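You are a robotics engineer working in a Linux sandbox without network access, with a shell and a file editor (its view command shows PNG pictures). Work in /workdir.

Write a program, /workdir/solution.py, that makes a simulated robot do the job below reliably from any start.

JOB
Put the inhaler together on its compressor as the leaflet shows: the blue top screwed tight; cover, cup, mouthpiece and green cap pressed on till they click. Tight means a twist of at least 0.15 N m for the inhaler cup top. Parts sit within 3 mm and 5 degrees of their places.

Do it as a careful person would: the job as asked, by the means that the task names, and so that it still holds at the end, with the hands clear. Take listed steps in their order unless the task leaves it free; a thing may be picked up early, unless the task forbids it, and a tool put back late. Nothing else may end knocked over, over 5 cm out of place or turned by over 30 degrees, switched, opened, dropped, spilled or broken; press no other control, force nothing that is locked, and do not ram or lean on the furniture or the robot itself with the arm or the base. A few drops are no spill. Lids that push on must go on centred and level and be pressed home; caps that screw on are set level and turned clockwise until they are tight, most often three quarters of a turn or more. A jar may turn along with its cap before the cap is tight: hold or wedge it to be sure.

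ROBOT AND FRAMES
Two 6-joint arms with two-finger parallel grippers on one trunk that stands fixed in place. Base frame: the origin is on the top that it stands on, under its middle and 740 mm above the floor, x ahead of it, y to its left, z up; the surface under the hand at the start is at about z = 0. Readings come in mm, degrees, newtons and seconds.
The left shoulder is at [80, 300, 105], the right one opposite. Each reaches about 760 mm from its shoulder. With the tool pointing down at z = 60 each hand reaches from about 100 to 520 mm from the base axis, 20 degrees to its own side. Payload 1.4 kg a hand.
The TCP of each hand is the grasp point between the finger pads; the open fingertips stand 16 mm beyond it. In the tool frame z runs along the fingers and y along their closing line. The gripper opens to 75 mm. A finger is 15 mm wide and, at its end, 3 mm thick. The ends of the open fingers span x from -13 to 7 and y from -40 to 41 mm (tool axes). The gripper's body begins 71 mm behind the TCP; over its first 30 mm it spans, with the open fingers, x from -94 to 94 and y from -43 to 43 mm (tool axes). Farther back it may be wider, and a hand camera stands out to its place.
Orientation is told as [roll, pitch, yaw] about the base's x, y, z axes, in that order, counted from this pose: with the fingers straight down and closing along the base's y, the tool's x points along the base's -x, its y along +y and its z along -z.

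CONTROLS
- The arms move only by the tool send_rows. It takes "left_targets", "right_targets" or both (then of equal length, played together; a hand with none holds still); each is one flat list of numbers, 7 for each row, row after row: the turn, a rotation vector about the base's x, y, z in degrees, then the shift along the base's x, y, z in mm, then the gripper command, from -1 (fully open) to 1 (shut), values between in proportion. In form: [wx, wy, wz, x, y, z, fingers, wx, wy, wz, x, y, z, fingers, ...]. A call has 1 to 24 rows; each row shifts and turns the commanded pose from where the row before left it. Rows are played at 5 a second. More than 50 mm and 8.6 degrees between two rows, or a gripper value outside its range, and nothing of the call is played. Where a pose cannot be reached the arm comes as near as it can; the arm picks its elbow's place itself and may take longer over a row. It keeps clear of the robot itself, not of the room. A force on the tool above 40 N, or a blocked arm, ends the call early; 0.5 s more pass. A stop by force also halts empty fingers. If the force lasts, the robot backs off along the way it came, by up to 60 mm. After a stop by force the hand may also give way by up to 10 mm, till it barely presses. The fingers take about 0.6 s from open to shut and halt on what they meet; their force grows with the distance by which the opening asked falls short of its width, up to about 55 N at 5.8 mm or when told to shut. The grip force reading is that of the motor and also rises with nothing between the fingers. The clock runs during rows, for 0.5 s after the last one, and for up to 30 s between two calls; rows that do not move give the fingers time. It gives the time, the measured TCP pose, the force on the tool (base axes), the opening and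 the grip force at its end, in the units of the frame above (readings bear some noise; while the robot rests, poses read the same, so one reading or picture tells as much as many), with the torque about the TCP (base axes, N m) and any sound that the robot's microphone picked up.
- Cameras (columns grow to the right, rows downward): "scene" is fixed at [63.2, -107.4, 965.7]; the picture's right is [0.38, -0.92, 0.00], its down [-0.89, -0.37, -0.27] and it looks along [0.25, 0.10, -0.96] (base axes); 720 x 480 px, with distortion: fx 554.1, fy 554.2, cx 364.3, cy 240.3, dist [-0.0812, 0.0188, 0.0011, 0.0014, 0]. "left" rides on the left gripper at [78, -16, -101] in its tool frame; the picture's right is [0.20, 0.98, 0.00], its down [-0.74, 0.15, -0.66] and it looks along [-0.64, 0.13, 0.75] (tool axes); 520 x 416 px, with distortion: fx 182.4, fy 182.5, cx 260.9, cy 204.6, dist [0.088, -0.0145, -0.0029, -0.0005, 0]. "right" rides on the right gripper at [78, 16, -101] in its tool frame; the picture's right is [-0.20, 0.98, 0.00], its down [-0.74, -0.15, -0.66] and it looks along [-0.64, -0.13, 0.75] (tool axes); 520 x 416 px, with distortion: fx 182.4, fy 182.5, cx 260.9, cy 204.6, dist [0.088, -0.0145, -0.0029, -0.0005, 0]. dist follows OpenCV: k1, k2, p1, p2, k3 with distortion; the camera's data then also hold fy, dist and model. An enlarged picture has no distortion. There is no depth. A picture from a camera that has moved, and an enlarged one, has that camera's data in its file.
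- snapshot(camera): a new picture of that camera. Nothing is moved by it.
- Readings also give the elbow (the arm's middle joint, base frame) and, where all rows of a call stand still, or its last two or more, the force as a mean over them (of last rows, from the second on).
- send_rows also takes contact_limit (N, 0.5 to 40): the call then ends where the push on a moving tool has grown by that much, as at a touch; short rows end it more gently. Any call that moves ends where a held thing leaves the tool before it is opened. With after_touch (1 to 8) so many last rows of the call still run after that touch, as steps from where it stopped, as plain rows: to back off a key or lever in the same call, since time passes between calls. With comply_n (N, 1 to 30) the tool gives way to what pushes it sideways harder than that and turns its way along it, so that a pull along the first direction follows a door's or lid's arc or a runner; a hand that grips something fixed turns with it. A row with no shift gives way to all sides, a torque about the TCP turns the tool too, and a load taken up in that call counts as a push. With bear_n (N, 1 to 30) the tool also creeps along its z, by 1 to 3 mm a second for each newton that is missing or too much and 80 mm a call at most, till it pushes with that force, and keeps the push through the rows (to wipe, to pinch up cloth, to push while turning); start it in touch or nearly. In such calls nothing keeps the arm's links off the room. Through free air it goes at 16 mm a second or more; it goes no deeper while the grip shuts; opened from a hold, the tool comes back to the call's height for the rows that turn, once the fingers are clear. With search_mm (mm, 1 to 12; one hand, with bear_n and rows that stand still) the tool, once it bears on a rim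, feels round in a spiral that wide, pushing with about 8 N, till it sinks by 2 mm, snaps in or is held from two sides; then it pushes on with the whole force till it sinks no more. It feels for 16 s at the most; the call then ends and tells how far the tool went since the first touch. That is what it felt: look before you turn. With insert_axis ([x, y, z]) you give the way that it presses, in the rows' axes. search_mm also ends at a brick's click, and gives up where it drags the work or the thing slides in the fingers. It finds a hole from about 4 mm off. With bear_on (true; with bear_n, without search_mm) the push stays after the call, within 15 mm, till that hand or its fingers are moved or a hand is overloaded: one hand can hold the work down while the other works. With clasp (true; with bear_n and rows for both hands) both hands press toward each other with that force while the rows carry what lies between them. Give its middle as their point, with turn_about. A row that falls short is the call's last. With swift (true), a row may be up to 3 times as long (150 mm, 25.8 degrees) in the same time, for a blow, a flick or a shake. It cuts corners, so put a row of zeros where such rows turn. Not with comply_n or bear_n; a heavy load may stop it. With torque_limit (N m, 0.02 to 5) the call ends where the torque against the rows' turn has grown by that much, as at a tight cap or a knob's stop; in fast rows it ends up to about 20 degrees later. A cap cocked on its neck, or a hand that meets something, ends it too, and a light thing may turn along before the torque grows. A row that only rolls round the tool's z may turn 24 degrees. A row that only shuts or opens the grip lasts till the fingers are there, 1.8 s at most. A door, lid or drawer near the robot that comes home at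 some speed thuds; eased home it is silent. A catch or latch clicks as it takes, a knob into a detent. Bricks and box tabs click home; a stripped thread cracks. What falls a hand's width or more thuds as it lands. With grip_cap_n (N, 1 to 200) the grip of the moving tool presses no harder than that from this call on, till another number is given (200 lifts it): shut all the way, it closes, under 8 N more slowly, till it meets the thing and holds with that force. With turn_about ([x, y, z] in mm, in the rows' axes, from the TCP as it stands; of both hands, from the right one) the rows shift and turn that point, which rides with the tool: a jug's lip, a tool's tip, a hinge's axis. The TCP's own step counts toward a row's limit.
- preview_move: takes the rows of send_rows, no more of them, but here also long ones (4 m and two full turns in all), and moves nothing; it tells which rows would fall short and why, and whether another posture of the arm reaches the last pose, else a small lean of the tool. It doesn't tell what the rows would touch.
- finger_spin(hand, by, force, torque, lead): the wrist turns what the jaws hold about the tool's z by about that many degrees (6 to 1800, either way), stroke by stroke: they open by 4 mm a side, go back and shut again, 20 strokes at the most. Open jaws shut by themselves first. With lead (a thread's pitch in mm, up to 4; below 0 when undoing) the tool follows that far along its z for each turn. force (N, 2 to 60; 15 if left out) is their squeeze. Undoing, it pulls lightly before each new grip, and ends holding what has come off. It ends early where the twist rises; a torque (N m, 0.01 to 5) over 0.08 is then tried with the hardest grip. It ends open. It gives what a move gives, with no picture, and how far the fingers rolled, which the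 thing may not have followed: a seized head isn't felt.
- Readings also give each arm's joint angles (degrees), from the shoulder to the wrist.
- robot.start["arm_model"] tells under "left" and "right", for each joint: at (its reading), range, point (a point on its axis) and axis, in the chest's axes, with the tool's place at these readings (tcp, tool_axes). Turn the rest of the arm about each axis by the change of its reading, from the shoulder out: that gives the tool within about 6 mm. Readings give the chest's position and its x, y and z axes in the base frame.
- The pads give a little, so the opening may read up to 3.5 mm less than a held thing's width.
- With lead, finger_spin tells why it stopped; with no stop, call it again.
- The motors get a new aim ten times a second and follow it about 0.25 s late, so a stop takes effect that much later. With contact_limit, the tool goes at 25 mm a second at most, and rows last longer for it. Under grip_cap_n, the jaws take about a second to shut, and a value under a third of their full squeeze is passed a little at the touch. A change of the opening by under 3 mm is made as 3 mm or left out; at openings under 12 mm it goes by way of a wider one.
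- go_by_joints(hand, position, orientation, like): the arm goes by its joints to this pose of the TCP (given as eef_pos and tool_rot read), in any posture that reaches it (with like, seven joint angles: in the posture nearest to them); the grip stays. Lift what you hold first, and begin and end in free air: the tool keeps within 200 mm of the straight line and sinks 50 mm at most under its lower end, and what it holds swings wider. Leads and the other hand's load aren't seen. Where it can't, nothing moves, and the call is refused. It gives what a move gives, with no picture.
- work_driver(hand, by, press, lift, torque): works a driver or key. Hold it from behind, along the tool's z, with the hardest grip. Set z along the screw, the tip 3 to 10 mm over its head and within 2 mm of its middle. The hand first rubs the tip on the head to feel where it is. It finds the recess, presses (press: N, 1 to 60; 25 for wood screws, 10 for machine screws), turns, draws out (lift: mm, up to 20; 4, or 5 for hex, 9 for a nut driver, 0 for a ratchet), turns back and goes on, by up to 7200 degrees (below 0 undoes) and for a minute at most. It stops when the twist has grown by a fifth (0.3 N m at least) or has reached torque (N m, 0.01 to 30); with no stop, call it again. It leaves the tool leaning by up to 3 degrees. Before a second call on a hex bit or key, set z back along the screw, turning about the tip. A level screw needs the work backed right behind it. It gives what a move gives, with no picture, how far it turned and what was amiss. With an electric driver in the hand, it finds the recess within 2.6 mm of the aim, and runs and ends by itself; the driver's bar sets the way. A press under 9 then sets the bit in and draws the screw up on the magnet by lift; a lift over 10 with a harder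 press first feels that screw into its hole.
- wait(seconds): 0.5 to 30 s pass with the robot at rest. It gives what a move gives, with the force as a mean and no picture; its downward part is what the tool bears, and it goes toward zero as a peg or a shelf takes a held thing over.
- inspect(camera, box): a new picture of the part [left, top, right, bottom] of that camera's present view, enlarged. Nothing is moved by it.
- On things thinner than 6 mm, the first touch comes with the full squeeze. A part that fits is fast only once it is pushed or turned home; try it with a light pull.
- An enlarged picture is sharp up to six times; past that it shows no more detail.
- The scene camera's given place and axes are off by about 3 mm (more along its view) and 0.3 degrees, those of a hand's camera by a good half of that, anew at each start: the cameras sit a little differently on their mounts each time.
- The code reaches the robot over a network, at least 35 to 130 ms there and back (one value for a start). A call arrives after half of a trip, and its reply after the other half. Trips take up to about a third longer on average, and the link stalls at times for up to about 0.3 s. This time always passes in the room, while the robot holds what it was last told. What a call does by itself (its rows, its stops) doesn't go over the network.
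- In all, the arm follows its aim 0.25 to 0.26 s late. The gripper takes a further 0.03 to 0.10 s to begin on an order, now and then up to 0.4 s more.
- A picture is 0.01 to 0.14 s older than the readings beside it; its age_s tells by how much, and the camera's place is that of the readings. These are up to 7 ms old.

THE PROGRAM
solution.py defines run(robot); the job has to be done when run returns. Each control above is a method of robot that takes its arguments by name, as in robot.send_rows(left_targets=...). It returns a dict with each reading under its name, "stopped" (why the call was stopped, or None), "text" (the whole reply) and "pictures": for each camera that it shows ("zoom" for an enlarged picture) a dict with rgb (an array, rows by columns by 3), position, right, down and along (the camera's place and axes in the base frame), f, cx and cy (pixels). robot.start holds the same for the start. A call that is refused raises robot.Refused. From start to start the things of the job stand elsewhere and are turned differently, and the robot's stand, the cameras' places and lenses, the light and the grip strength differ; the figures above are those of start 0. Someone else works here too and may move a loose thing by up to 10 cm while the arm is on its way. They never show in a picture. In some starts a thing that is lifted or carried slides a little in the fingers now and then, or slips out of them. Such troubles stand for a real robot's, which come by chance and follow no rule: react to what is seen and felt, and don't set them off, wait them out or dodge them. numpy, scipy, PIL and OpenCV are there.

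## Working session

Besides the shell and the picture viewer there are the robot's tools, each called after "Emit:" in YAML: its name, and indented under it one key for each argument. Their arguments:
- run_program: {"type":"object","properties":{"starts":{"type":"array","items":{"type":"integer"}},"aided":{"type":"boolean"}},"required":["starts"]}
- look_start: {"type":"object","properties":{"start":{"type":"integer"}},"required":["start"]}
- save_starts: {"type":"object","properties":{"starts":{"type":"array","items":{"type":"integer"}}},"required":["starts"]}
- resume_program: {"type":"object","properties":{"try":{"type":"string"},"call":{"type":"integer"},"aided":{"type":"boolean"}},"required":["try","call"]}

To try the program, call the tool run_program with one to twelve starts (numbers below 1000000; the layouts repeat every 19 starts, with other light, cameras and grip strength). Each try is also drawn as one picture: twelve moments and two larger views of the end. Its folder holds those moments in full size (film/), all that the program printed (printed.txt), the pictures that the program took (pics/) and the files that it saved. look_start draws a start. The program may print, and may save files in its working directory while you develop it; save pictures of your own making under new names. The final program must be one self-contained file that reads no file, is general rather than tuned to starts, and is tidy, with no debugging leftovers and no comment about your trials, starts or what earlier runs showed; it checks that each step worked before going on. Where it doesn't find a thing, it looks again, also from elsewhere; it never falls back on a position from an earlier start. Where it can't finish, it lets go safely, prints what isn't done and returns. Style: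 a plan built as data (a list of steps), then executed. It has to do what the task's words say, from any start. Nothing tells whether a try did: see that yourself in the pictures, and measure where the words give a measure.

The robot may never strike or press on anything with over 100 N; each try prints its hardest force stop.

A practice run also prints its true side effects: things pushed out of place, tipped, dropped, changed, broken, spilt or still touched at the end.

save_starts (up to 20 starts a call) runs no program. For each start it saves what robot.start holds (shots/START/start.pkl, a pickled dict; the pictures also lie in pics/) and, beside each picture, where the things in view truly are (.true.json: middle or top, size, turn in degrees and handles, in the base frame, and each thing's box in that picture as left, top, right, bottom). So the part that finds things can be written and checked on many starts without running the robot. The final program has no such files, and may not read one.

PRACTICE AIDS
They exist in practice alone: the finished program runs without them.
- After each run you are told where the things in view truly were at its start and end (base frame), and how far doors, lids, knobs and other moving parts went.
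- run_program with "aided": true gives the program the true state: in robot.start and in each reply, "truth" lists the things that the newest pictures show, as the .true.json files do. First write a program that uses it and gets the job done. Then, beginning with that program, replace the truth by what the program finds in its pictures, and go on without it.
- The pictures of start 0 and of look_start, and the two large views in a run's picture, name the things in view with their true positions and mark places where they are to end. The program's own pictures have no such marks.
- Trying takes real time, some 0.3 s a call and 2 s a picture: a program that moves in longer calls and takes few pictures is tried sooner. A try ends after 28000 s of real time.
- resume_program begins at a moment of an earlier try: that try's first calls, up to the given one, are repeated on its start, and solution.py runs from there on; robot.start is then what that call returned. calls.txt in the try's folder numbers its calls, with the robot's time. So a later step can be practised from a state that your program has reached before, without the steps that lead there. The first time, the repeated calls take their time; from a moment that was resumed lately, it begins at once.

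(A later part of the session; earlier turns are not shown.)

```bash
cd /workdir && cat src/vision.py
```

```text
# ---------------------------------------------------------------- pictures

TO_CHANNELS = np.array([[1, 1, 1], [1 / 2, -1 / 2, 0], [1 / 3, 1 / 3, -2 / 3]])


def colour_features(rgb):
    """Log brightness, red-green and yellow-blue of each pixel."""
    v = np.log(np.asarray(rgb, np.float32) / 255.0 + 0.06)
    r, g, b = v[..., 0], v[..., 1], v[..., 2]
    return np.stack([(r + g + b) / 3, r - g, (r + g) / 2 - b], -1)


class View:
    """A picture with its camera. told is the pose that the robot gives, T the best known one."""

    def __init__(self, pic, cast=np.zeros(3, np.float32)):
        self.rgb = pic["rgb"]
        R = np.column_stack([pic["right"], pic["down"], pic["along"]])
        self.told = pose(Rotation.from_matrix(R).as_matrix(), pic["position"])
        self.T = self.told.copy()
        self.f = np.array([pic["f"], pic.get("fy", pic["f"])], float)
        self.c = np.array([pic["cx"], pic["cy"]], float) - 0.5
        self.dist = None if pic.get("dist") is None else np.array(pic["dist"], float)
        self.size = np.array(self.rgb.shape[1::-1], float)
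        self.features = cv2.GaussianBlur(colour_features(self.rgb), (0, 0), 0.7) - cast
        self.screens = []

    @property
    def eye(self):
        return self.T[:3, 3]

    def pixels(self, local):
        xy = local[..., :2] / np.maximum(local[..., 2:], 1.0)
        if self.dist is not None:
            k1, k2, p1, p2, k3 = self.dist
            x, y = np.clip(xy[..., 0], -2, 2), np.clip(xy[..., 1], -2, 2)
            r2 = np.minimum(x * x + y * y, 4.0)
            k = 1 + r2 * (k1 + r2 * (k2 + r2 * k3))
            xy = np.stack([x * k + 2 * p1 * x * y + p2 * (r2 + 2 * x * x),
                           y * k + p1 * (r2 + 2 * y * y) + 2 * p2 * x * y], -1)
        return xy * self.f + self.c

    def project(self, points):
        return self.pixels(apply(inv(self.T), points))

    def shows(self, points, margin=4.0):
        local = apply(inv(self.T), points)
        uv = self.pixels(local)
        return (local[..., 2] > 25.0) & np.all((uv > margin) & (uv < self.size - 1 - margin), -1)

    def ray(self, uv):
        goal = (np.asarray(uv, float) - self.c) / self.f
        xy = goal.copy()
        for _ in range(12):
            xy = xy + goal - (self.pixels(np.concatenate([xy * 100, np.full(xy.shape[:-1] + (1,), 100.0)], -1))
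                              - self.c) / self.f
        return np.concatenate([xy, np.ones(xy.shape[:-1] + (1,))], -1) @ self.T[:3, :3].T

    def on_level(self, uv, z):
        d = self.ray(uv)
        return self.eye + d * ((z - self.eye[2]) / d[..., 2:])

    def sample(self, uv):
        uv = np.asarray(uv, np.float32)
        return cv2.remap(self.features, uv[..., 0], uv[..., 1], cv2.INTER_LINEAR, borderMode=cv2.BORDER_REPLICATE)

    def sees(self, points, things=(), grown=0.0):
        """Which points lie in the picture, and neither behind the robot nor behind these things."""
        seen = self.shows(points)
        for by, screens in ((grown, things), (grown + 1.0, self.screens)):
            for shape, T in screens:
                if seen.any() and not shape.clear:
                    back = inv(T)
                    seen[seen] = ~shape.hides(apply(back, self.eye), apply(back, points[seen]), by)
        return seen

    def box(self, points, most=6.0):
        """The part of the picture to enlarge so that it holds these points."""
        uv = np.clip(self.project(points), 0, self.size)
        half = self.size / 2 * np.clip((np.ptp(uv, axis=0) / self.size).max(), 1 / most, 0.9)
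        middle = np.clip((uv.min(0) + uv.max(0)) / 2, half, self.size - half)
        return np.r_[middle - half, middle + half]


# ---------------------------------------------------------------- shapes
# A shape gives its edges as seen from an eye, one row each: point (3), tangent (3), way out (3), kind.
# The way out points away from the shape's own colour.

OUTLINE, CREASE, BRIGHTER_OUT, DARKER_OUT = range(4)


def edge_rows(points, tangents, outward, kind):
    points = np.atleast_2d(points)
    n = len(points)
    return np.column_stack([points, np.broadcast_to(tangents, (n, 3)), np.broadcast_to(outward, (n, 3)),
                            np.broadcast_to(kind, n)])


def line_rows(a, b, outward, kind, step):
    a, b = np.asarray(a, float), np.asarray(b, float)
    n = max(1, int(round(np.linalg.norm(b - a) / step)))
    return edge_rows(a + np.outer((np.arange(n) + 0.5) / n, b - a), unit(b - a), outward, kind)


def ring(radius, step):
    a = np.linspace(0, 2 * math.pi, max(10, int(2 * math.pi * radius / step)), endpoint=False)
    zero = np.zeros_like(a)
    return np.column_stack([np.cos(a), np.sin(a), zero]), np.column_stack([-np.sin(a), np.cos(a), zero])


class Shape:
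    centre, radius, colour, clear = np.zeros(3), 0.0, None, False
    pieces = ()  # sets of points whose convex hulls make up the shape

    def depth(self, points):
        """Signed distance to the surface, below zero inside."""
        raise NotImplementedError

    def edges(self, eye, step):
        return np.zeros((0, 10))

    def hides(self, eye, points, grown=0.0):
        """Which points lie behind the shape as seen from the eye."""
        d = eye - points
        length = np.linalg.norm(d, axis=1)
        d = d / length[:, None]
        along = np.einsum("ij,ij->i", self.centre - points, d)
        half2 = (self.radius + grown) ** 2 - np.sum((self.centre - points) ** 2, 1) + along ** 2
        half = np.sqrt(np.maximum(half2, 0))
        at, end = np.maximum(along - half, 0.4), np.minimum(along + half, length)
        hidden = np.zeros(len(points), bool)
        live = np.flatnonzero((half2 > 0) & (at < end))
        while len(live):
            reach = self.depth(points[live] + d[live] * at[live, None]) - grown
            hidden[live] = reach < -0.2
            at[live] += np.maximum(reach, 0.4 + 0.03 * at[live] * (reach > -0.2) * (at[live] < 30))
            live = live[~hidden[live] & (at[live] < end[live])]
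        return hidden


class Lathe(Shape):
    """A turned solid. The profile (r, z, sharp) runs up the outside, then down the inside."""

    def __init__(self, profile, colour=None, clear=False):
        self.profile = np.array([tuple(p) + (1,) * (3 - len(p)) for p in profile], float)
        self.colour, self.clear = colour, clear
        rz = self.profile[:, :2]
        self.low, self.high, self.wide = rz[:, 1].min(), rz[:, 1].max(), rz[:, 0].max()
        self.centre = np.array([0, 0, (self.low + self.high) / 2])
        self.radius = np.hypot(rz[:, 0], rz[:, 1] - self.centre[2]).max()
        self.spans = np.roll(rz, -1, 0) - rz
        self.normals = self.spans[:, ::-1] * (1, -1) / np.maximum(np.linalg.norm(self.spans, axis=1), 1e-9)[:, None]
        outside = [ring(1.0, 0.5)[0] * r + UP * z for r, z in rz if r > 0]
        rising = np.diff(rz[rz[:, 0] > 0, 1]) > 0
        self.pieces = [np.vstack(pair) for pair, up in zip(zip(outside, outside[1:]), rising) if up]
        mask = np.zeros((int((self.high - self.low + 8) * 10), int((self.wide + 4) * 10)), np.uint8)
        cv2.fillPoly(mask, [np.round((rz + (0, 4 - self.low)) * 10).astype(np.int32)], 1)
        self.field = (cv2.distanceTransform(1 - mask, cv2.DIST_L2, 5)
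                      - np.maximum(cv2.distanceTransform(mask, cv2.DIST_L2, 5) - 1, 0)) / 10

    def depth(self, points):
        r, z = np.hypot(points[..., 0], points[..., 1]), points[..., 2] - self.low + 4
        rows, cols = self.field.shape
        ri, zi = np.minimum(r, (cols - 1) / 10), np.clip(z, 0, (rows - 1) / 10)
        near = self.field[np.rint(zi * 10).astype(int), np.rint(ri * 10).astype(int)]
        far = np.hypot(np.maximum(r - self.wide, 0), np.maximum(np.abs(points[..., 2] - self.centre[2])
                                                                - (self.high - self.low) / 2, 0))
        return np.where(far > 0, np.maximum(near, far), near)

    def edges(self, eye, step):
        rows = [np.zeros((0, 10))]
        far, way = math.hypot(eye[0], eye[1]), math.atan2(eye[1], eye[0])
        for i, (r, z, sharp) in enumerate(self.profile):
            before, after, span = self.normals[i - 1], self.normals[i], self.spans[i]
            if r > 0:
                out, tangent = ring(r, step)
                points = out * r + UP * z
                n0, n1 = out * before[0] + UP * before[1], out * after[0] + UP * after[1]
                sight = eye - points
                sight /= np.linalg.norm(sight, axis=1)[:, None]
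                f0, f1 = np.sum(n0 * sight, 1), np.sum(n1 * sight, 1)
                convex = before[0] * after[1] - before[1] * after[0] > 0
                outline = (f0 * f1 < 0) & convex
                crease = (f0 > 0.05) & (f1 > 0.05) & (sharp > 0)
                keep = (outline | crease) & (sharp >= 0)
                rows.append(edge_rows(points, tangent, n0 + n1, np.where(outline, OUTLINE, CREASE))[keep])
            if abs(span[1]) > 0.8 and after[0] > 0 and far > 1e-6 and sharp >= 0:
                c = (after[0] * r + after[1] * (z - eye[2])) / (after[0] * far)
                if abs(c) < 1:
                    for a in (way + math.acos(c), way - math.acos(c)):
                        out = np.array([math.cos(a), math.sin(a), 0.0])
                        rows.append(line_rows(out * r + UP * z, out * (r + span[0]) + UP * (z + span[1]),
                                              out * after[0] + UP * after[1], OUTLINE, step))
        return np.vstack(rows)


class Block(Shape):
    """A box with rounded edges."""

    def __init__(self, low, high, rounding, colour=None):
        low, high = np.array(low, float), np.array(high, float)
        self.centre, self.half, self.rounding = (low + high) / 2, (high - low) / 2 - rounding, rounding
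        self.radius, self.colour = np.linalg.norm(self.half) + rounding, colour

    def depth(self, points):
        d = np.abs(points - self.centre) - self.half
        return np.linalg.norm(np.maximum(d, 0), axis=-1) + np.minimum(d.max(-1), 0) - self.rounding

    def edges(self, eye, step):
        rows = [np.zeros((0, 10))]
        for k in range(3):
            i, j = (k + 1) % 3, (k + 2) % 3
            for si, sj in ((1, 1), (1, -1), (-1, 1), (-1, -1)):
                middle, along = self.centre.copy(), np.eye(3)[k] * self.half[k]
                middle[[i, j]] += si * self.half[i], sj * self.half[j]
                d = (eye - middle)[[i, j]]
                spread = math.acos(min(1.0, self.rounding / np.linalg.norm(d)))
                for a in (math.atan2(d[1], d[0]) + spread, math.atan2(d[1], d[0]) - spread):
                    n = np.zeros(3)
                    n[[i, j]] = math.cos(a), math.sin(a)
                    if n[i] * si >= 0 and n[j] * sj >= 0 and n[2] > -0.05:
                        on = middle + n * self.rounding
                        rows.append(line_rows(on - along, on + along, n, OUTLINE, step * 2))
        return np.vstack(rows)


class Print(Shape):
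    """Flat markings: straight lines (a, b, way out, kind) and circles (middle, radius, kind) facing one way."""

    def __init__(self, facing, lines=(), circles=(), spacing=1.0):
        self.facing, self.lines, self.circles, self.spacing = np.array(facing, float), lines, circles, spacing

    def depth(self, points):
        return np.full(points.shape[:-1], 1e3)

    def hides(self, eye, points, grown=0.0):
        return np.zeros(len(points), bool)

    def edges(self, eye, step):
        rows = [line_rows(a, b, out, kind, step * self.spacing) for a, b, out, kind in self.lines]
        for middle, radius, kind in self.circles:
            out, tangent = ring(radius, step)
            rows.append(edge_rows(middle + out * radius, tangent, out, kind))
        rows = np.vstack(rows)
        sight = eye - rows[:, :3]
        return rows[sight @ self.facing > 0.12 * np.linalg.norm(sight, axis=1)]


class Hull(Shape):
    """The convex solid round some corners."""

    def __init__(self, corners):
        self.corners = np.array(corners, float)
        self.planes = np.unique(ConvexHull(self.corners).equations.round(6), axis=0)
        self.centre = self.corners.mean(0)
        self.radius = np.linalg.norm(self.corners - self.centre, axis=1).max()

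    def depth(self, points):
        return (points @ self.planes[:, :3].T + self.planes[:, 3]).max(-1)

    def hides(self, eye, points, grown=0.0):
        start = points @ self.planes[:, :3].T + self.planes[:, 3] - grown
        rate = (eye - points) @ self.planes[:, :3].T
        at = -start / np.where(np.abs(rate) < 1e-9, 1e-9, rate)
        return np.where(rate < 0, at, 0).max(1) < np.where(rate >= 0, at, 1).min(1).clip(max=1)


class Balls(Shape):
    """Spheres, one row each: middle and radius."""

    def __init__(self, balls):
        self.middles, self.radii = balls[:, :3], balls[:, 3]

    def hides(self, eye, points, grown=0.0):
        far = np.linalg.norm(points - eye, axis=1)[:, None]
        along = (points - eye) / far @ (self.middles - eye).T
        off = np.sum((self.middles - eye) ** 2, 1) - along ** 2
        return ((off < (self.radii + grown) ** 2) & (along > 0) & (along < far)).any(1)


class Group(Shape):
    """Shapes, each with its own placing (which may also stretch it)."""

    def __init__(self, members, colour=None):
        self.members = [(m, np.eye(4)) if isinstance(m, Shape) else m for m in members]
        self.members = [(shape, M, np.linalg.inv(M)) for shape, M in self.members]
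        self.colour = colour
        self.pieces = [apply(M, piece) for shape, M, _ in self.members for piece in shape.pieces]
        self.centre = apply(self.members[0][1], self.members[0][0].centre)
        self.radius = max(np.linalg.norm(apply(M, m.centre) - self.centre) + m.radius for m, M, _ in self.members)

    def depth(self, points):
        return np.min([shape.depth(apply(back, points)) for shape, _, back in self.members], 0)

    def hides(self, eye, points, grown=0.0):
        hidden = np.zeros(len(points), bool)
        for shape, _, back in self.members:
            hidden |= shape.hides(apply(back, eye), apply(back, points), grown)
        return hidden

    def edges(self, eye, step):
        rows = []
        for shape, M, back in self.members:
            e = shape.edges(apply(back, eye), step)
            rows.append(np.column_stack([apply(M, e[:, :3]), e[:, 3:6] @ M[:3, :3].T, e[:, 6:9] @ back[:3, :3], e[:, 9]]))
        return np.vstack(rows)


# ---------------------------------------------------------------- fitting shapes to pictures

def visible_edges(view, shape, T, others=()):
    """The shape's edges that the view can show, in the world's frame."""
    eye = apply(inv(T), view.eye)
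    step = float(np.clip(max(np.linalg.norm(eye), 110.0) / view.f[0] * 6.0, 1.0, 4.0))
    e = shape.edges(eye, step)
    e = e[view.sees(apply(T, e[:, :3]), others)]
    e = e[~shape.hides(eye, e[:, :3])]
    return np.column_stack([apply(T, e[:, :3]), e[:, 3:6] @ T[:3, :3].T, e[:, 6:9] @ T[:3, :3].T, e[:, 9]])


class Strips:
    """Edge strength along short lines across a shape's expected edges, and how a motion shifts those edges."""

    def __init__(self, view, shape, T, others, motions, pivot, reach):
        e = visible_edges(view, shape, T, others)
        self.uv = view.project(e[:, :3])
        tangent = view.project(e[:, :3] + 0.2 * e[:, 3:6]) - self.uv
        length = np.linalg.norm(tangent, axis=1)
        keep = length > 0.25 * np.median(length) if len(e) else np.zeros(0, bool)
        e, self.uv, tangent = e[keep], self.uv[keep], tangent[keep] / length[keep, None]
        self.count = len(e)
        if not self.count:
            return
        points, kind = e[:, :3], e[:, 9]
        self.worth = np.where(kind == CREASE, 0.3, 1.0)
        normal = tangent[:, ::-1] * (1, -1)
        outward = np.sum((view.project(points + 0.2 * e[:, 6:9]) - self.uv) * normal, 1)
        self.normal = normal = normal * np.where(outward < 0, -1, 1)[:, None]
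        moves = motions[:, None, :3] + np.cross(np.radians(motions[:, None, 3:]), points - pivot)
        self.slopes = np.sum((view.project(points + 0.01 * moves) - self.uv) * normal, -1).T * 100
        self.half = int(np.clip(reach * np.percentile(np.linalg.norm(self.slopes, axis=1), 90), 4, 70)) + 3
        across = np.arange(-self.half, self.half + 1)
        centre = self.uv[:, None] + normal[:, None] * across[:, None]
        a, b, c = (view.sample(centre + tangent[:, None] * t) for t in (-1.7, 0.0, 1.7))
        colours = (a + b + c) / 3
        slope = np.gradient(colours, axis=1) * (1.0, 0.8, 0.8)
        self.raw = np.linalg.norm(np.gradient(np.exp(colours @ TO_CHANNELS), axis=1), axis=-1)
        strength = np.maximum(np.linalg.norm(slope, axis=-1) - 0.7 * np.linalg.norm((c - a) * (1.0, 0.8, 0.8), axis=-1) / 3.4, 0)
        wanted = np.select([kind == BRIGHTER_OUT, kind == DARKER_OUT], [1, -1], 0)[:, None]
        strength *= (wanted * slope[..., 0] >= 0) & np.all((centre > 1) & (centre < view.size - 2), -1)
        peak = np.zeros_like(strength, bool)
        peak[:, 1:-1] = (self.raw[:, 1:-1] >= self.raw[:, :-2]) & (self.raw[:, 1:-1] > self.raw[:, 2:])
        floor = np.where(kind == CREASE, 0.016, 0.03)[:, None]
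        self.score = peak * strength ** 2 / (strength ** 2 + floor ** 2)
        if shape.colour is not None:
            own = np.median(colours[:, max(0, self.half - 8):self.half - 2, 1:], (0, 1)) - shape.colour[:2]
            alike = likeness(colours, shape.colour + np.r_[np.clip(own, -shape.colour[2:], shape.colour[2:]), 0, 0])
            inner, outer = np.roll(alike, 2, 1), np.roll(alike, -2, 1)
            self.score *= np.select([kind[:, None] == OUTLINE, kind[:, None] == CREASE],
                                    [(0.2 + 0.8 * inner) * (1 - 0.2 * outer), 0.1 + 0.6 * inner * outer], 1.0)

    def spread(self, width):
        out = self.score.copy()
        for k in range(1, int(2.5 * width) + 1):
            w = math.exp(-0.5 * (k / width) ** 2)
            np.maximum(out[:, k:], w * self.score[:, :-k], out=out[:, k:])
            np.maximum(out[:, :-k], w * self.score[:, k:], out=out[:, :-k])
        out[:, 0] = out[:, -1] = 0
        return out

    def total(self, table, steps):
        at = np.clip(np.rint(steps @ self.slopes.T).astype(int) + self.half, 0, 2 * self.half)
        return table[np.arange(self.count), at].sum(1)

    def nearest(self, expected, width):
        """Offset and weight of the best edge near the expected offset of each strip."""
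        across = np.arange(-self.half, self.half + 1)
        near = self.score * np.exp(-0.5 * ((across - expected[:, None]) / width) ** 2)
        k = np.clip(near.argmax(1), 1, 2 * self.half - 1)
        i = np.arange(self.count)
        a, b, c = self.raw[i, k - 1], self.raw[i, k], self.raw[i, k + 1]
        return across[k] + np.clip(0.5 * (c - a) / np.maximum(2 * b - a - c, 1e-6), -0.6, 0.6), near[i, k]


def likeness(features, colour):
    """How much pixels look like a colour (red-green, yellow-blue, spread of each)."""
    d = (features[..., 1:] - colour[:2]) / colour[2:]
    return 1 / (1 + np.sum(d * d, -1) ** 2)


def motions_of(shifts=(), turns=()):
    """The motions that a fit may use, each of its likely size: shifts in mm, turns in degrees."""
    return np.array([np.r_[v, 0, 0, 0] for v in shifts] + [np.r_[0, 0, 0, v] for v in turns], float)


class Fit(namedtuple("Fit", "move support count spread")):
    @property
    def evidence(self):
        """How much edge speaks for it, less the edge that should be there and isn't."""
        return (self.support - 0.25) * self.count


def fit(items, motions, pivot, others=(), searches=2, start=0.0):
    """The rigid move that lays shapes on their edges. items: (view, shape, pose, weight)."""
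    rng = np.random.default_rng(0)
    x = np.zeros(len(motions)) + start

    def move_of(x):
        m = x @ motions
        return shifted(turned(np.eye(4), m[3:], pivot), m[:3])

    def strips_at(x, reach):
        M = move_of(x)
        out = []
        for view, shape, T, weight in items:
            screens = list(others) + [(s, M @ P) for v, s, P, _ in items if v is view and s is not shape]
            out.append((Strips(view, shape, M @ T, screens, motions, apply(M, pivot), reach), weight))
        return [(s, w) for s, w in out if s.count]

    for search in range(searches):
        size = 0.4 ** search
        strips = strips_at(x, 2.5 * size)
        if not strips:
            break
        count = sum(s.count * w for s, w in strips)
        pool = np.vstack([np.zeros(len(x)), rng.normal(size=(1200, len(x))) * size])
        for narrow in (0.3, 0.2, 0.12, 0.07, 0.04, 0.02):
            scores = sum(w * s.total(s.spread(max(1.0, narrow * s.half * 0.45)), pool) for s, w in strips) / count
            best = pool[np.argsort(0.004 * np.sum((pool + x) ** 2, 1) - scores)[:40]]
            a, b, c = best[rng.integers(0, 40, (3, 500))]
            pool = np.vstack([best, a + 0.5 * (b - c) + rng.normal(size=a.shape) * narrow * size * 0.4])
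        x = x + best[0]
    normal_matrix, support, count = np.eye(len(x)), 0.0, 0
    for widths in ((2.5, 2.0, 1.5), (1.5, 1.2, 1.2)):
        strips = strips_at(x, 0.0)
        step = np.zeros(len(x))
        for width in widths:
            normal_matrix, pull, support, count = np.eye(len(x)), -x, 0.0, 0
            for s, w in strips:
                offset, weight = s.nearest(s.slopes @ step, width)
                support, count = support + w * weight @ s.worth, count + w * s.worth.sum()
                weight = weight * w * 0.25
                normal_matrix = normal_matrix + s.slopes.T @ (s.slopes * weight[:, None])
                pull = pull + s.slopes.T @ (offset * weight)
            step = np.linalg.solve(normal_matrix, pull)
        x = x + step
    return Fit(move_of(x), support / max(count, 1), count, motions.T @ np.linalg.solve(normal_matrix, motions))
```

```bash
cd /workdir && cat src/debug.py build.sh; cat tools/t19.py; cat tools/off.py
```

```text
# ================================================================ development only
import pickle, time, traceback
np.set_printoptions(precision=1, suppress=True, linewidth=200)
LOG = open('log.txt', 'w'); T0 = time.time(); STATE = dict(n=0, tag='', truth={}, fits=[], rig=None)
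KEY={'compressor':'compr','filter':'felt','cover':'cover','cup':'medic','cone':'cone','top':'cup top','mouthpiece':'mouth','cap':'valve','board':'board','leaflet':'leaflet'}
def log(*a):
    print(f"[{STATE['rig'].readings['t'] if STATE['rig'] else 0:6.1f}]", *a, file=LOG, flush=True)
def true_of(name):
    for k, o in STATE['truth'].items():
        if KEY[name] in k: return f"{name} true {o['centre']} yaw {o['yaw']} tilt {o['tilt']} z {o['foot_top_z']}"
_call = Rig.call
def call(self, control, **kw):
    STATE['rig'] = self
    r = _call(self, control, **kw)
    STATE['text'] = r['text'] if control == 'send_rows' else STATE.get('text')
    for o in r.get('truth') or (): STATE['truth'][o['name']] = o
    if r.get('heard') or r.get('stopped'):
        log('   >>', control, r.get('stopped'), r.get('heard'))
    return r
Rig.call = call
def overlay(view, things, name, text=''):
    sc = 1.0 if view.f[0] > 400 else 1.5
    im = cv2.resize(view.rgb[..., ::-1], None, fx=sc, fy=sc, interpolation=cv2.INTER_CUBIC).copy()
    for shape, T in things:
        e = visible_edges(view, shape, T, [(s, P) for s, P in things if s is not shape])
        for p, k in zip((view.project(e[:, :3]) + 0.5) * sc - 0.5, e[:, 9]):
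            cv2.circle(im, tuple(np.round(p * 16).astype(int)), 14, [(0,0,255),(0,255,0),(255,0,255),(0,255,255)][int(k)], -1, cv2.LINE_AA, 4)
    if view.eye[2] < 400: im = im[::-1, ::-1].copy()
    STATE['n'] += 1
    for col, th in (((0,0,0),3), ((255,255,255),1)): cv2.putText(im, f"{STATE['n']} {name} {text}", (3, 18), 0, .6, col, th, cv2.LINE_AA)
    cv2.imwrite(f"ov{STATE['n']:03d}.jpg", im)
    return f"ov{STATE['n']:03d}"
def hook(owner, name, after):
    f = owner[name] if isinstance(owner, dict) else getattr(owner, name)
    def g(*a, **k):
        t = time.time(); r = f(*a, **k); after(r, time.time() - t, *a, **k); return r
    if isinstance(owner, dict): owner[name] = g
    else: setattr(owner, name, g)
_view = Eyes.view
def view_(self, *a, **k):
    STATE['view'] = v = _view(self, *a, **k); return v
Eyes.view = view_
def tilt(T): return angle(T[:3, 2], UP)
def a_rec(r, dt, view, world, name, spot, *a, **k):
    if r.T is None: return log(' recognise', name, 'nothing')
    log(' recognise', name, f'{r.score:.2f}', apply(r.T, PARTS[name].shape.centre), f'tilt {tilt(r.T):.0f} dir {bearing(r.T[:3,2]):.0f} {dt:.1f}s', overlay(view, [(SHAPES[name], r.T)], name, f'{r.score:.2f}'), true_of(name) or '')
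hook(globals(), 'recognise', a_rec)
_fit = fit
def fit(items, *a, **k):
    r = _fit(items, *a, **k); STATE['prev'] = STATE.get('fit', (r,))[0]; STATE['fit'] = (r, items); STATE['fits'] = [f for f in STATE['fits'] if f[1] is items] + [(r, items)]; return r
def fit_pics(tag):
    r, items = STATE['fit']; views = []
    for it in items:
        if not any(it[0] is v for v in views): views.append(it[0])
    return ' '.join(overlay(v, [(s, r.move @ T) for w, s, T, _ in items if w is v], tag, f'{r.support:.2f}') for v in views)
def a_cor(ok, dt, self, arm, items, others, pivot, noise, enough=0, sign=-1):
    STATE['fit'] = max(STATE['fits'], key=lambda f: f[0].evidence); STATE['fits'] = []
    res = STATE['fit'][0]; tag = 'above' if sign > 0 else 'wide' if noise[0] > 1 else 'close'
    log(' ', tag, arm.hand[0], 'ok' if ok else 'FAIL', f'sup {res.support:.2f} n {res.count:.0f}', apply(res.move, pivot) - pivot, turn_of(res.move[:3, :3]), 'err', arm.error, fit_pics(tag))
hook(Eyes, 'correct', a_cor)
def a_grip(r, dt, self, arm, view=None):
    res, items = STATE['fit']; T = items[0][2]; R = arm.tool[:3, :3]; sups = f"{STATE['prev'].support:.2f}/"
    res = res._replace(move=arm.tool @ arm.held.grip @ inv(T)); STATE['fit'] = res, items
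    log('  grip', arm.held.name, f'sup {sups}{res.support:.2f} n {res.count:.0f}', (apply(res.move, T[:3, 3]) - T[:3, 3]) @ R, turn_of(res.move[:3, :3]) @ R, 'op', arm.read('opening'), arm.read('finger_force'), fit_pics('grip') if view is None or res.support < .4 else '')
hook(Eyes, 'check_grip', a_grip)
def a_plan(m, dt, world, arms, name, **k):
    G = inv(m.start) @ m.pick
    log('plan', name, m.arm.hand, 'final' if m.final else f'via {m.goal[:3,3]} tilt {tilt(m.goal):.0f}', f'w {m.width} alpha {angle(G[:3,2], -UP):.0f} h {G[2,3]:.0f} q', m.arm.joints_at(m.pick).round().astype(int), m.arm.joints_at(m.goal @ inv(m.start) @ m.pick).round().astype(int), f'{dt:.1f}s')
hook(globals(), 'plan_move', a_plan)
def a_turn(m, dt, world, arms, name):
    G = inv(m.start) @ m.pick
    log('turn', name, m.arm.hand, m.final, f'sweep {m.sweep:.0f} w {m.width} alpha {angle(G[:3,2], -UP):.0f} h {G[2,3]:.0f} q', m.arm.joints_at(m.pick).round().astype(int), m.arm.joints_at(m.goal @ inv(m.start) @ m.pick).round().astype(int), f'{dt:.1f}s')
hook(globals(), 'plan_turn', a_turn)
hook(globals(), 'route', lambda r, dt, *a, **k: log(' route', len(r), f'{dt:.1f}s') if dt > 2 else None)
def true_centre(name):
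    return next((o for k, o in STATE['truth'].items() if KEY[name] in k), None)
def snapshot_of(eyes, arm, tag):
    return dict(tag=tag, hand=arm.hand, name=arm.held.name, grip=arm.held.grip, tool=arm.tool, mount=eyes.mounts[arm.hand], opening=arm.read('opening'), cast=eyes.casts[arm.hand], pics=list(STATE['pics'][-(2 if tag == 'seat' else 1):]), places=dict(eyes.world.places), fitted=list(eyes.world.fitted), part=true_centre(arm.held.name), comp=true_centre('compressor'))
STATE['pics'] = []; DUMP = []
_picture = Rig.picture
def picture(self, camera, box=None):
    p = _picture(self, camera, box)
    if camera != 'scene': STATE['pics'] = STATE['pics'][-1:] + [p]
    return p
Rig.picture = picture
def a_seat(_, dt, self, arm, name):
    h = arm.tool @ arm.held.grip; seat = self.world.seat(name); err = ''
    o, c = true_centre(name), true_centre('compressor')
    if o and c:
        pts = PARTS[name].points; mid = (pts.min(0) + pts.max(0)) / 2
        true_seat = apply(pose(spin(2, c['yaw']), (*c['centre'][:2], 0)), PARTS[name].seat[:3, 3])
        e = apply(h, mid) - seat[:3, 3] - (np.array(o['centre']) - true_seat)
        ahead = unit((seat[:3, 3] - apply(arm.tool, self.mounts[arm.hand][:3, 3])) * (1, 1, 0))
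        err = f"ERR {e @ ahead:.1f} {e @ np.cross(UP, ahead):.1f} {e[2]:.1f} truetilt {o['tilt']}" + (f" trueyaw {wrap(o['yaw'] - c['yaw']):.1f}" if name == 'mouthpiece' else '')
    log('seat', name, 'miss', h[:3, 3] - seat[:3, 3], f'tilt {angle(h[:3,2], seat[:3,2]):.1f}', f'yaw {wrap(bearing(h[:3,0]) - bearing(seat[:3,0])):.1f}' if name == 'mouthpiece' else '', err)
    STATE['last_seat'] = snapshot_of(self, arm, 'seat')
def dump(x):
    if STATE['truth']:
        with open('dump.pkl', 'ab') as f: pickle.dump(x, f)
def a_trim(_, dt, self, point, goal, within):
    log('  trim' if self.held else '  atpick', apply(self.tool, point) - goal, 'F', np.array(self.read('contact_force')))
hook(Arm, 'trim', a_trim)
_ch = Arm.check_hold
def ch(self):
    held = self.held
    try: _ch(self)
    except Setback:
        v = STATE['job'].eyes.view(self.hand, around(self.tool[:3, 3], 35))
        log('  lost', held.name, 'op', self.read('opening'), 'want', held.width, overlay(v, [(SHAPES[held.name], self.tool @ held.grip)], 'lost'), true_of(held.name)); raise
Arm.check_hold = ch
hook(Eyes, 'sight_seat', a_seat)
def a_onseat(r, dt, self, views, name, like=None):
    seat = self.world.seat(name); o, c, tp = true_centre(name), true_centre('compressor'), true_centre('top')
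    more = f" trueyaw {wrap(o['yaw'] - c['yaw']):.1f} topyaw {wrap(tp['yaw'] - c['yaw']) if tp else 0:.1f}" if o and c and name == 'mouthpiece' else ''
    if r.T is None: return log('onseat', name, 'none', *[overlay(v, [(SHAPES[name], seat)], 'onseat') for v in views], true_of(name) or '')
    log('onseat', name, f'{r.score:.2f}', r.T[:3, 3] - seat[:3, 3], f'tilt {tilt(r.T):.1f} yaw {wrap(bearing(r.T[:3,0]) - bearing(seat[:3,0])):.1f}', f'{dt:.0f}s', *[overlay(v, [(SHAPES[name], r.T)], 'onseat', f'{r.score:.2f}') for v in views], true_of(name) or '', more)
hook(Eyes, 'find_on_seat', a_onseat)
hook(Eyes, 'find_compressor', lambda r, dt, self, *a: log('compressor', *((self.world.places['compressor'][:3, 3], round(bearing(self.world.places['compressor'][:3, 0]), 1), overlay(STATE['view'], [(SHAPES['compressor'], self.world.places['compressor'])], 'comp')) if 'compressor' in self.world.places else ('none',)), true_of('compressor') or ''))
_si = Setback.__init__
def si(self, msg): _si(self, msg); log('SETBACK', msg.split('; the comm')[0], *([STATE['text'][:900].replace(chr(10), ' | ')] if 'short' in msg else []))
Setback.__init__ = si
hook(Job, 'stroke', lambda r, dt, self, arm, first, axis, sweep, *a, **k: log('stroke', f'{7.5 * (len(r) - 1)}/{sweep}', 'off', arm.tool[:3, 3] - arm.tool_at(r[-1])[:3, 3], 'F', np.array(arm.read('contact_force')), 'Mz', arm.read('ft_torque')[2], 'op', arm.read('opening'), arm.read('finger_force')))
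hook(Job, 'twist_released', lambda r, dt, self, arm, *a: log(f'  twist {r:.2f}', 'Mz after', arm.read('ft_torque')[2], 'op', arm.read('opening')))
_play = Arm.play
def play(self, aims, *a, **k):
    _play(self, aims, *a, **k)
    import sys
    fr = {}; f = sys._getframe()
    while f: fr.setdefault(f.f_code.co_name, f.f_locals); f = f.f_back
    if ('press' in fr or 'settle' in fr or 'face' in fr and 'follow' in fr) and self.held:
        h = self.tool @ self.held.grip
        log('  push', 'dip' if 'dip' in fr else 'stir' if 'stir' in fr else 'line' if 'follow' in fr else fr.get('press', {}).get('force', '-'), h[:3, 3] - STATE['job'].world.seat(self.held.name)[:3, 3], 'F', np.array(self.read('contact_force')), 'op', self.read('opening'))
Arm.play = play
hook(Job, '__init__', lambda r, dt, self, robot: STATE.update(job=self))
_co = Job.carry_out
def co(self, name, action):
    if name == 'filter': pickle.dump(self.world.places, open('world.pkl', 'wb'))
    _co(self, name, action); log('DONE', name, f'real {time.time() - T0:.0f}')
Job.carry_out = co
_run = run
_print = print
def print(*a, **k):
    if 'file' in k: _print(*a, **k)
    elif 'trying again' in str(a[0]): log(*a)
    else: log(*a); _print(*a)
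def run(robot):
    try: _run(robot)
    except Exception: log(traceback.format_exc()); _print('CRASH', traceback.format_exc()[-150:])
TRACE = open('trace.txt', 'w')
_play2 = Arm.play
def play2(self, aims, *a, **k):
    import sys
    who = '/'.join(sys._getframe(i).f_code.co_name for i in (1, 2, 3)); q0 = self.q
    try: _play2(self, aims, *a, **k)
    finally:
        f = lambda v: ' '.join(f'{x:6.2f}' for x in v)
        odd = [l for l in STATE['text'].split(chr(10)) if not any(l.startswith(p) for p in ('t:', 'left_', 'right_', 'chest', 'truth', 'heard'))]
        _print(f"{self.rig.readings['t']:6.1f} {self.hand[0]} {who[:28]:28s} lag {f(self.q - self.aim)} | moved {f(self.q - q0)} | slack {f(self.slack)} droop {f(self.droop)}", *odd, file=TRACE, flush=True)
Arm.play = play2
#!/bin/bash
# build.sh [extra pieces]
cd /workdir/src; cat geo.py vision.py models.py arm.py find.py plan.py eyes.py job.py $(for f in "$@"; do echo $f.py; done) > ../solution.py; cd ..; python -c "import ast;ast.parse(open('solution.py').read())"; wc -l solution.py
exec(open('/workdir/tools/off.py').read())
def spots2(view, world, name, height=20.0, count=8, k=0.8):
    part = PARTS[name]
    colours, seen = from_above(view, height, world.things(skip=("board", "peg", name)))
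    size = k * max(band[0] for band in part.bands) / CELL
    alike = cv2.GaussianBlur(np.float32(likeness(colours, part.shape.colour) * seen), (0, 0), size)
    xx, xy, yy = (cv2.Sobel(alike, -1, 2 - n, n) * size ** 2 / 4 for n in range(3))
    roundness = -(xx + yy) / 2 - np.hypot((xx - yy) / 2, xy)
    return [(v, np.array([*TABLE_GRID[i, j], height])) for v, i, j in peaks(roundness, count, 16)]
cases = [('runs/023_start35', '704_scene')] + [(D, '007_scene') for D in sorted(glob.glob('runs/02[23]_start*') + glob.glob('runs/018_start*')) if os.path.exists(D + '/pics/007_scene.png') and os.path.exists(D + '/world.pkl')]
seen_starts = set()
for D, n in cases:
    if (D[-7:], n) in seen_starts: continue
    seen_starts.add((D[-7:], n))
    job, wide = parked_job(D, n); W = job.world; true = dict(W.places)
    if n == '704_scene': true['cover'] = pose(p=(101, 134, 0)); true.pop('filter')
    for p in PARTS: W.places.pop(p, None)
    out = []
    for p in FINDING_ORDER:
        if p not in true: continue
        c = apply(true[p], PARTS[p].shape.centre)
        rank = lambda S: next((i for i, s in enumerate(S) if np.linalg.norm((s - c)[:2]) < 28), 9)
        S = spots2(wide, W, p); r = rank([s for _, s in S])
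        out.append(f"{p[:3]} {rank(part_spots(wide, W, p, count=8))}/{r} {S[min(r,7)][0]:.2f}|{S[1 if r == 0 else 0][0]:.2f}")
        W.places[p] = true[p]
    print(D[-7:], '  '.join(out), flush=True)
"""helpers: load solution.py (no debug) and saved pictures of runs"""
import json, pickle, os, glob, re, sys, numpy as np, cv2
src = ''.join(open(f'/workdir/src/{n}.py').read() for n in 'geo vision models arm find plan eyes job'.split())
exec(compile(src, 'sol', 'exec'))
np.set_printoptions(precision=2, suppress=True, linewidth=200)
def pic(D, n):
    j = json.load(open(f'{D}/pics/{n}.json')); j['rgb'] = cv2.imread(f'{D}/pics/{n}.png')[..., ::-1].copy(); return j
class Still:
    def __init__(s, D, n=None):
        s.D, s.n = D, n; s.start = pickle.load(open('/workdir/shots/12/start.pkl', 'rb'))
        s.start['pictures'] = {c: pic(D, '000_' + c) for c in ('scene', 'left', 'right')}
    def snapshot(s, camera): return {'pictures': {camera: pic(s.D, s.n)}}
def parked_job(D, n):
    job = Job(Still(D, n))
    for arm in job.arms: arm.told = chain(arm.hand, job.parkings(arm)[0])[0]
    wide = job.eyes.view('scene'); found = find_board(wide); job.world.put('board', found[0]); job.eyes.lenses['scene'].T = wide.T = found[1] @ wide.T; job.eyes.balance('scene', wide)
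    places = pickle.load(open(f'{D}/world.pkl', 'rb')); job.world.places.update(places)
    return job, wide
```

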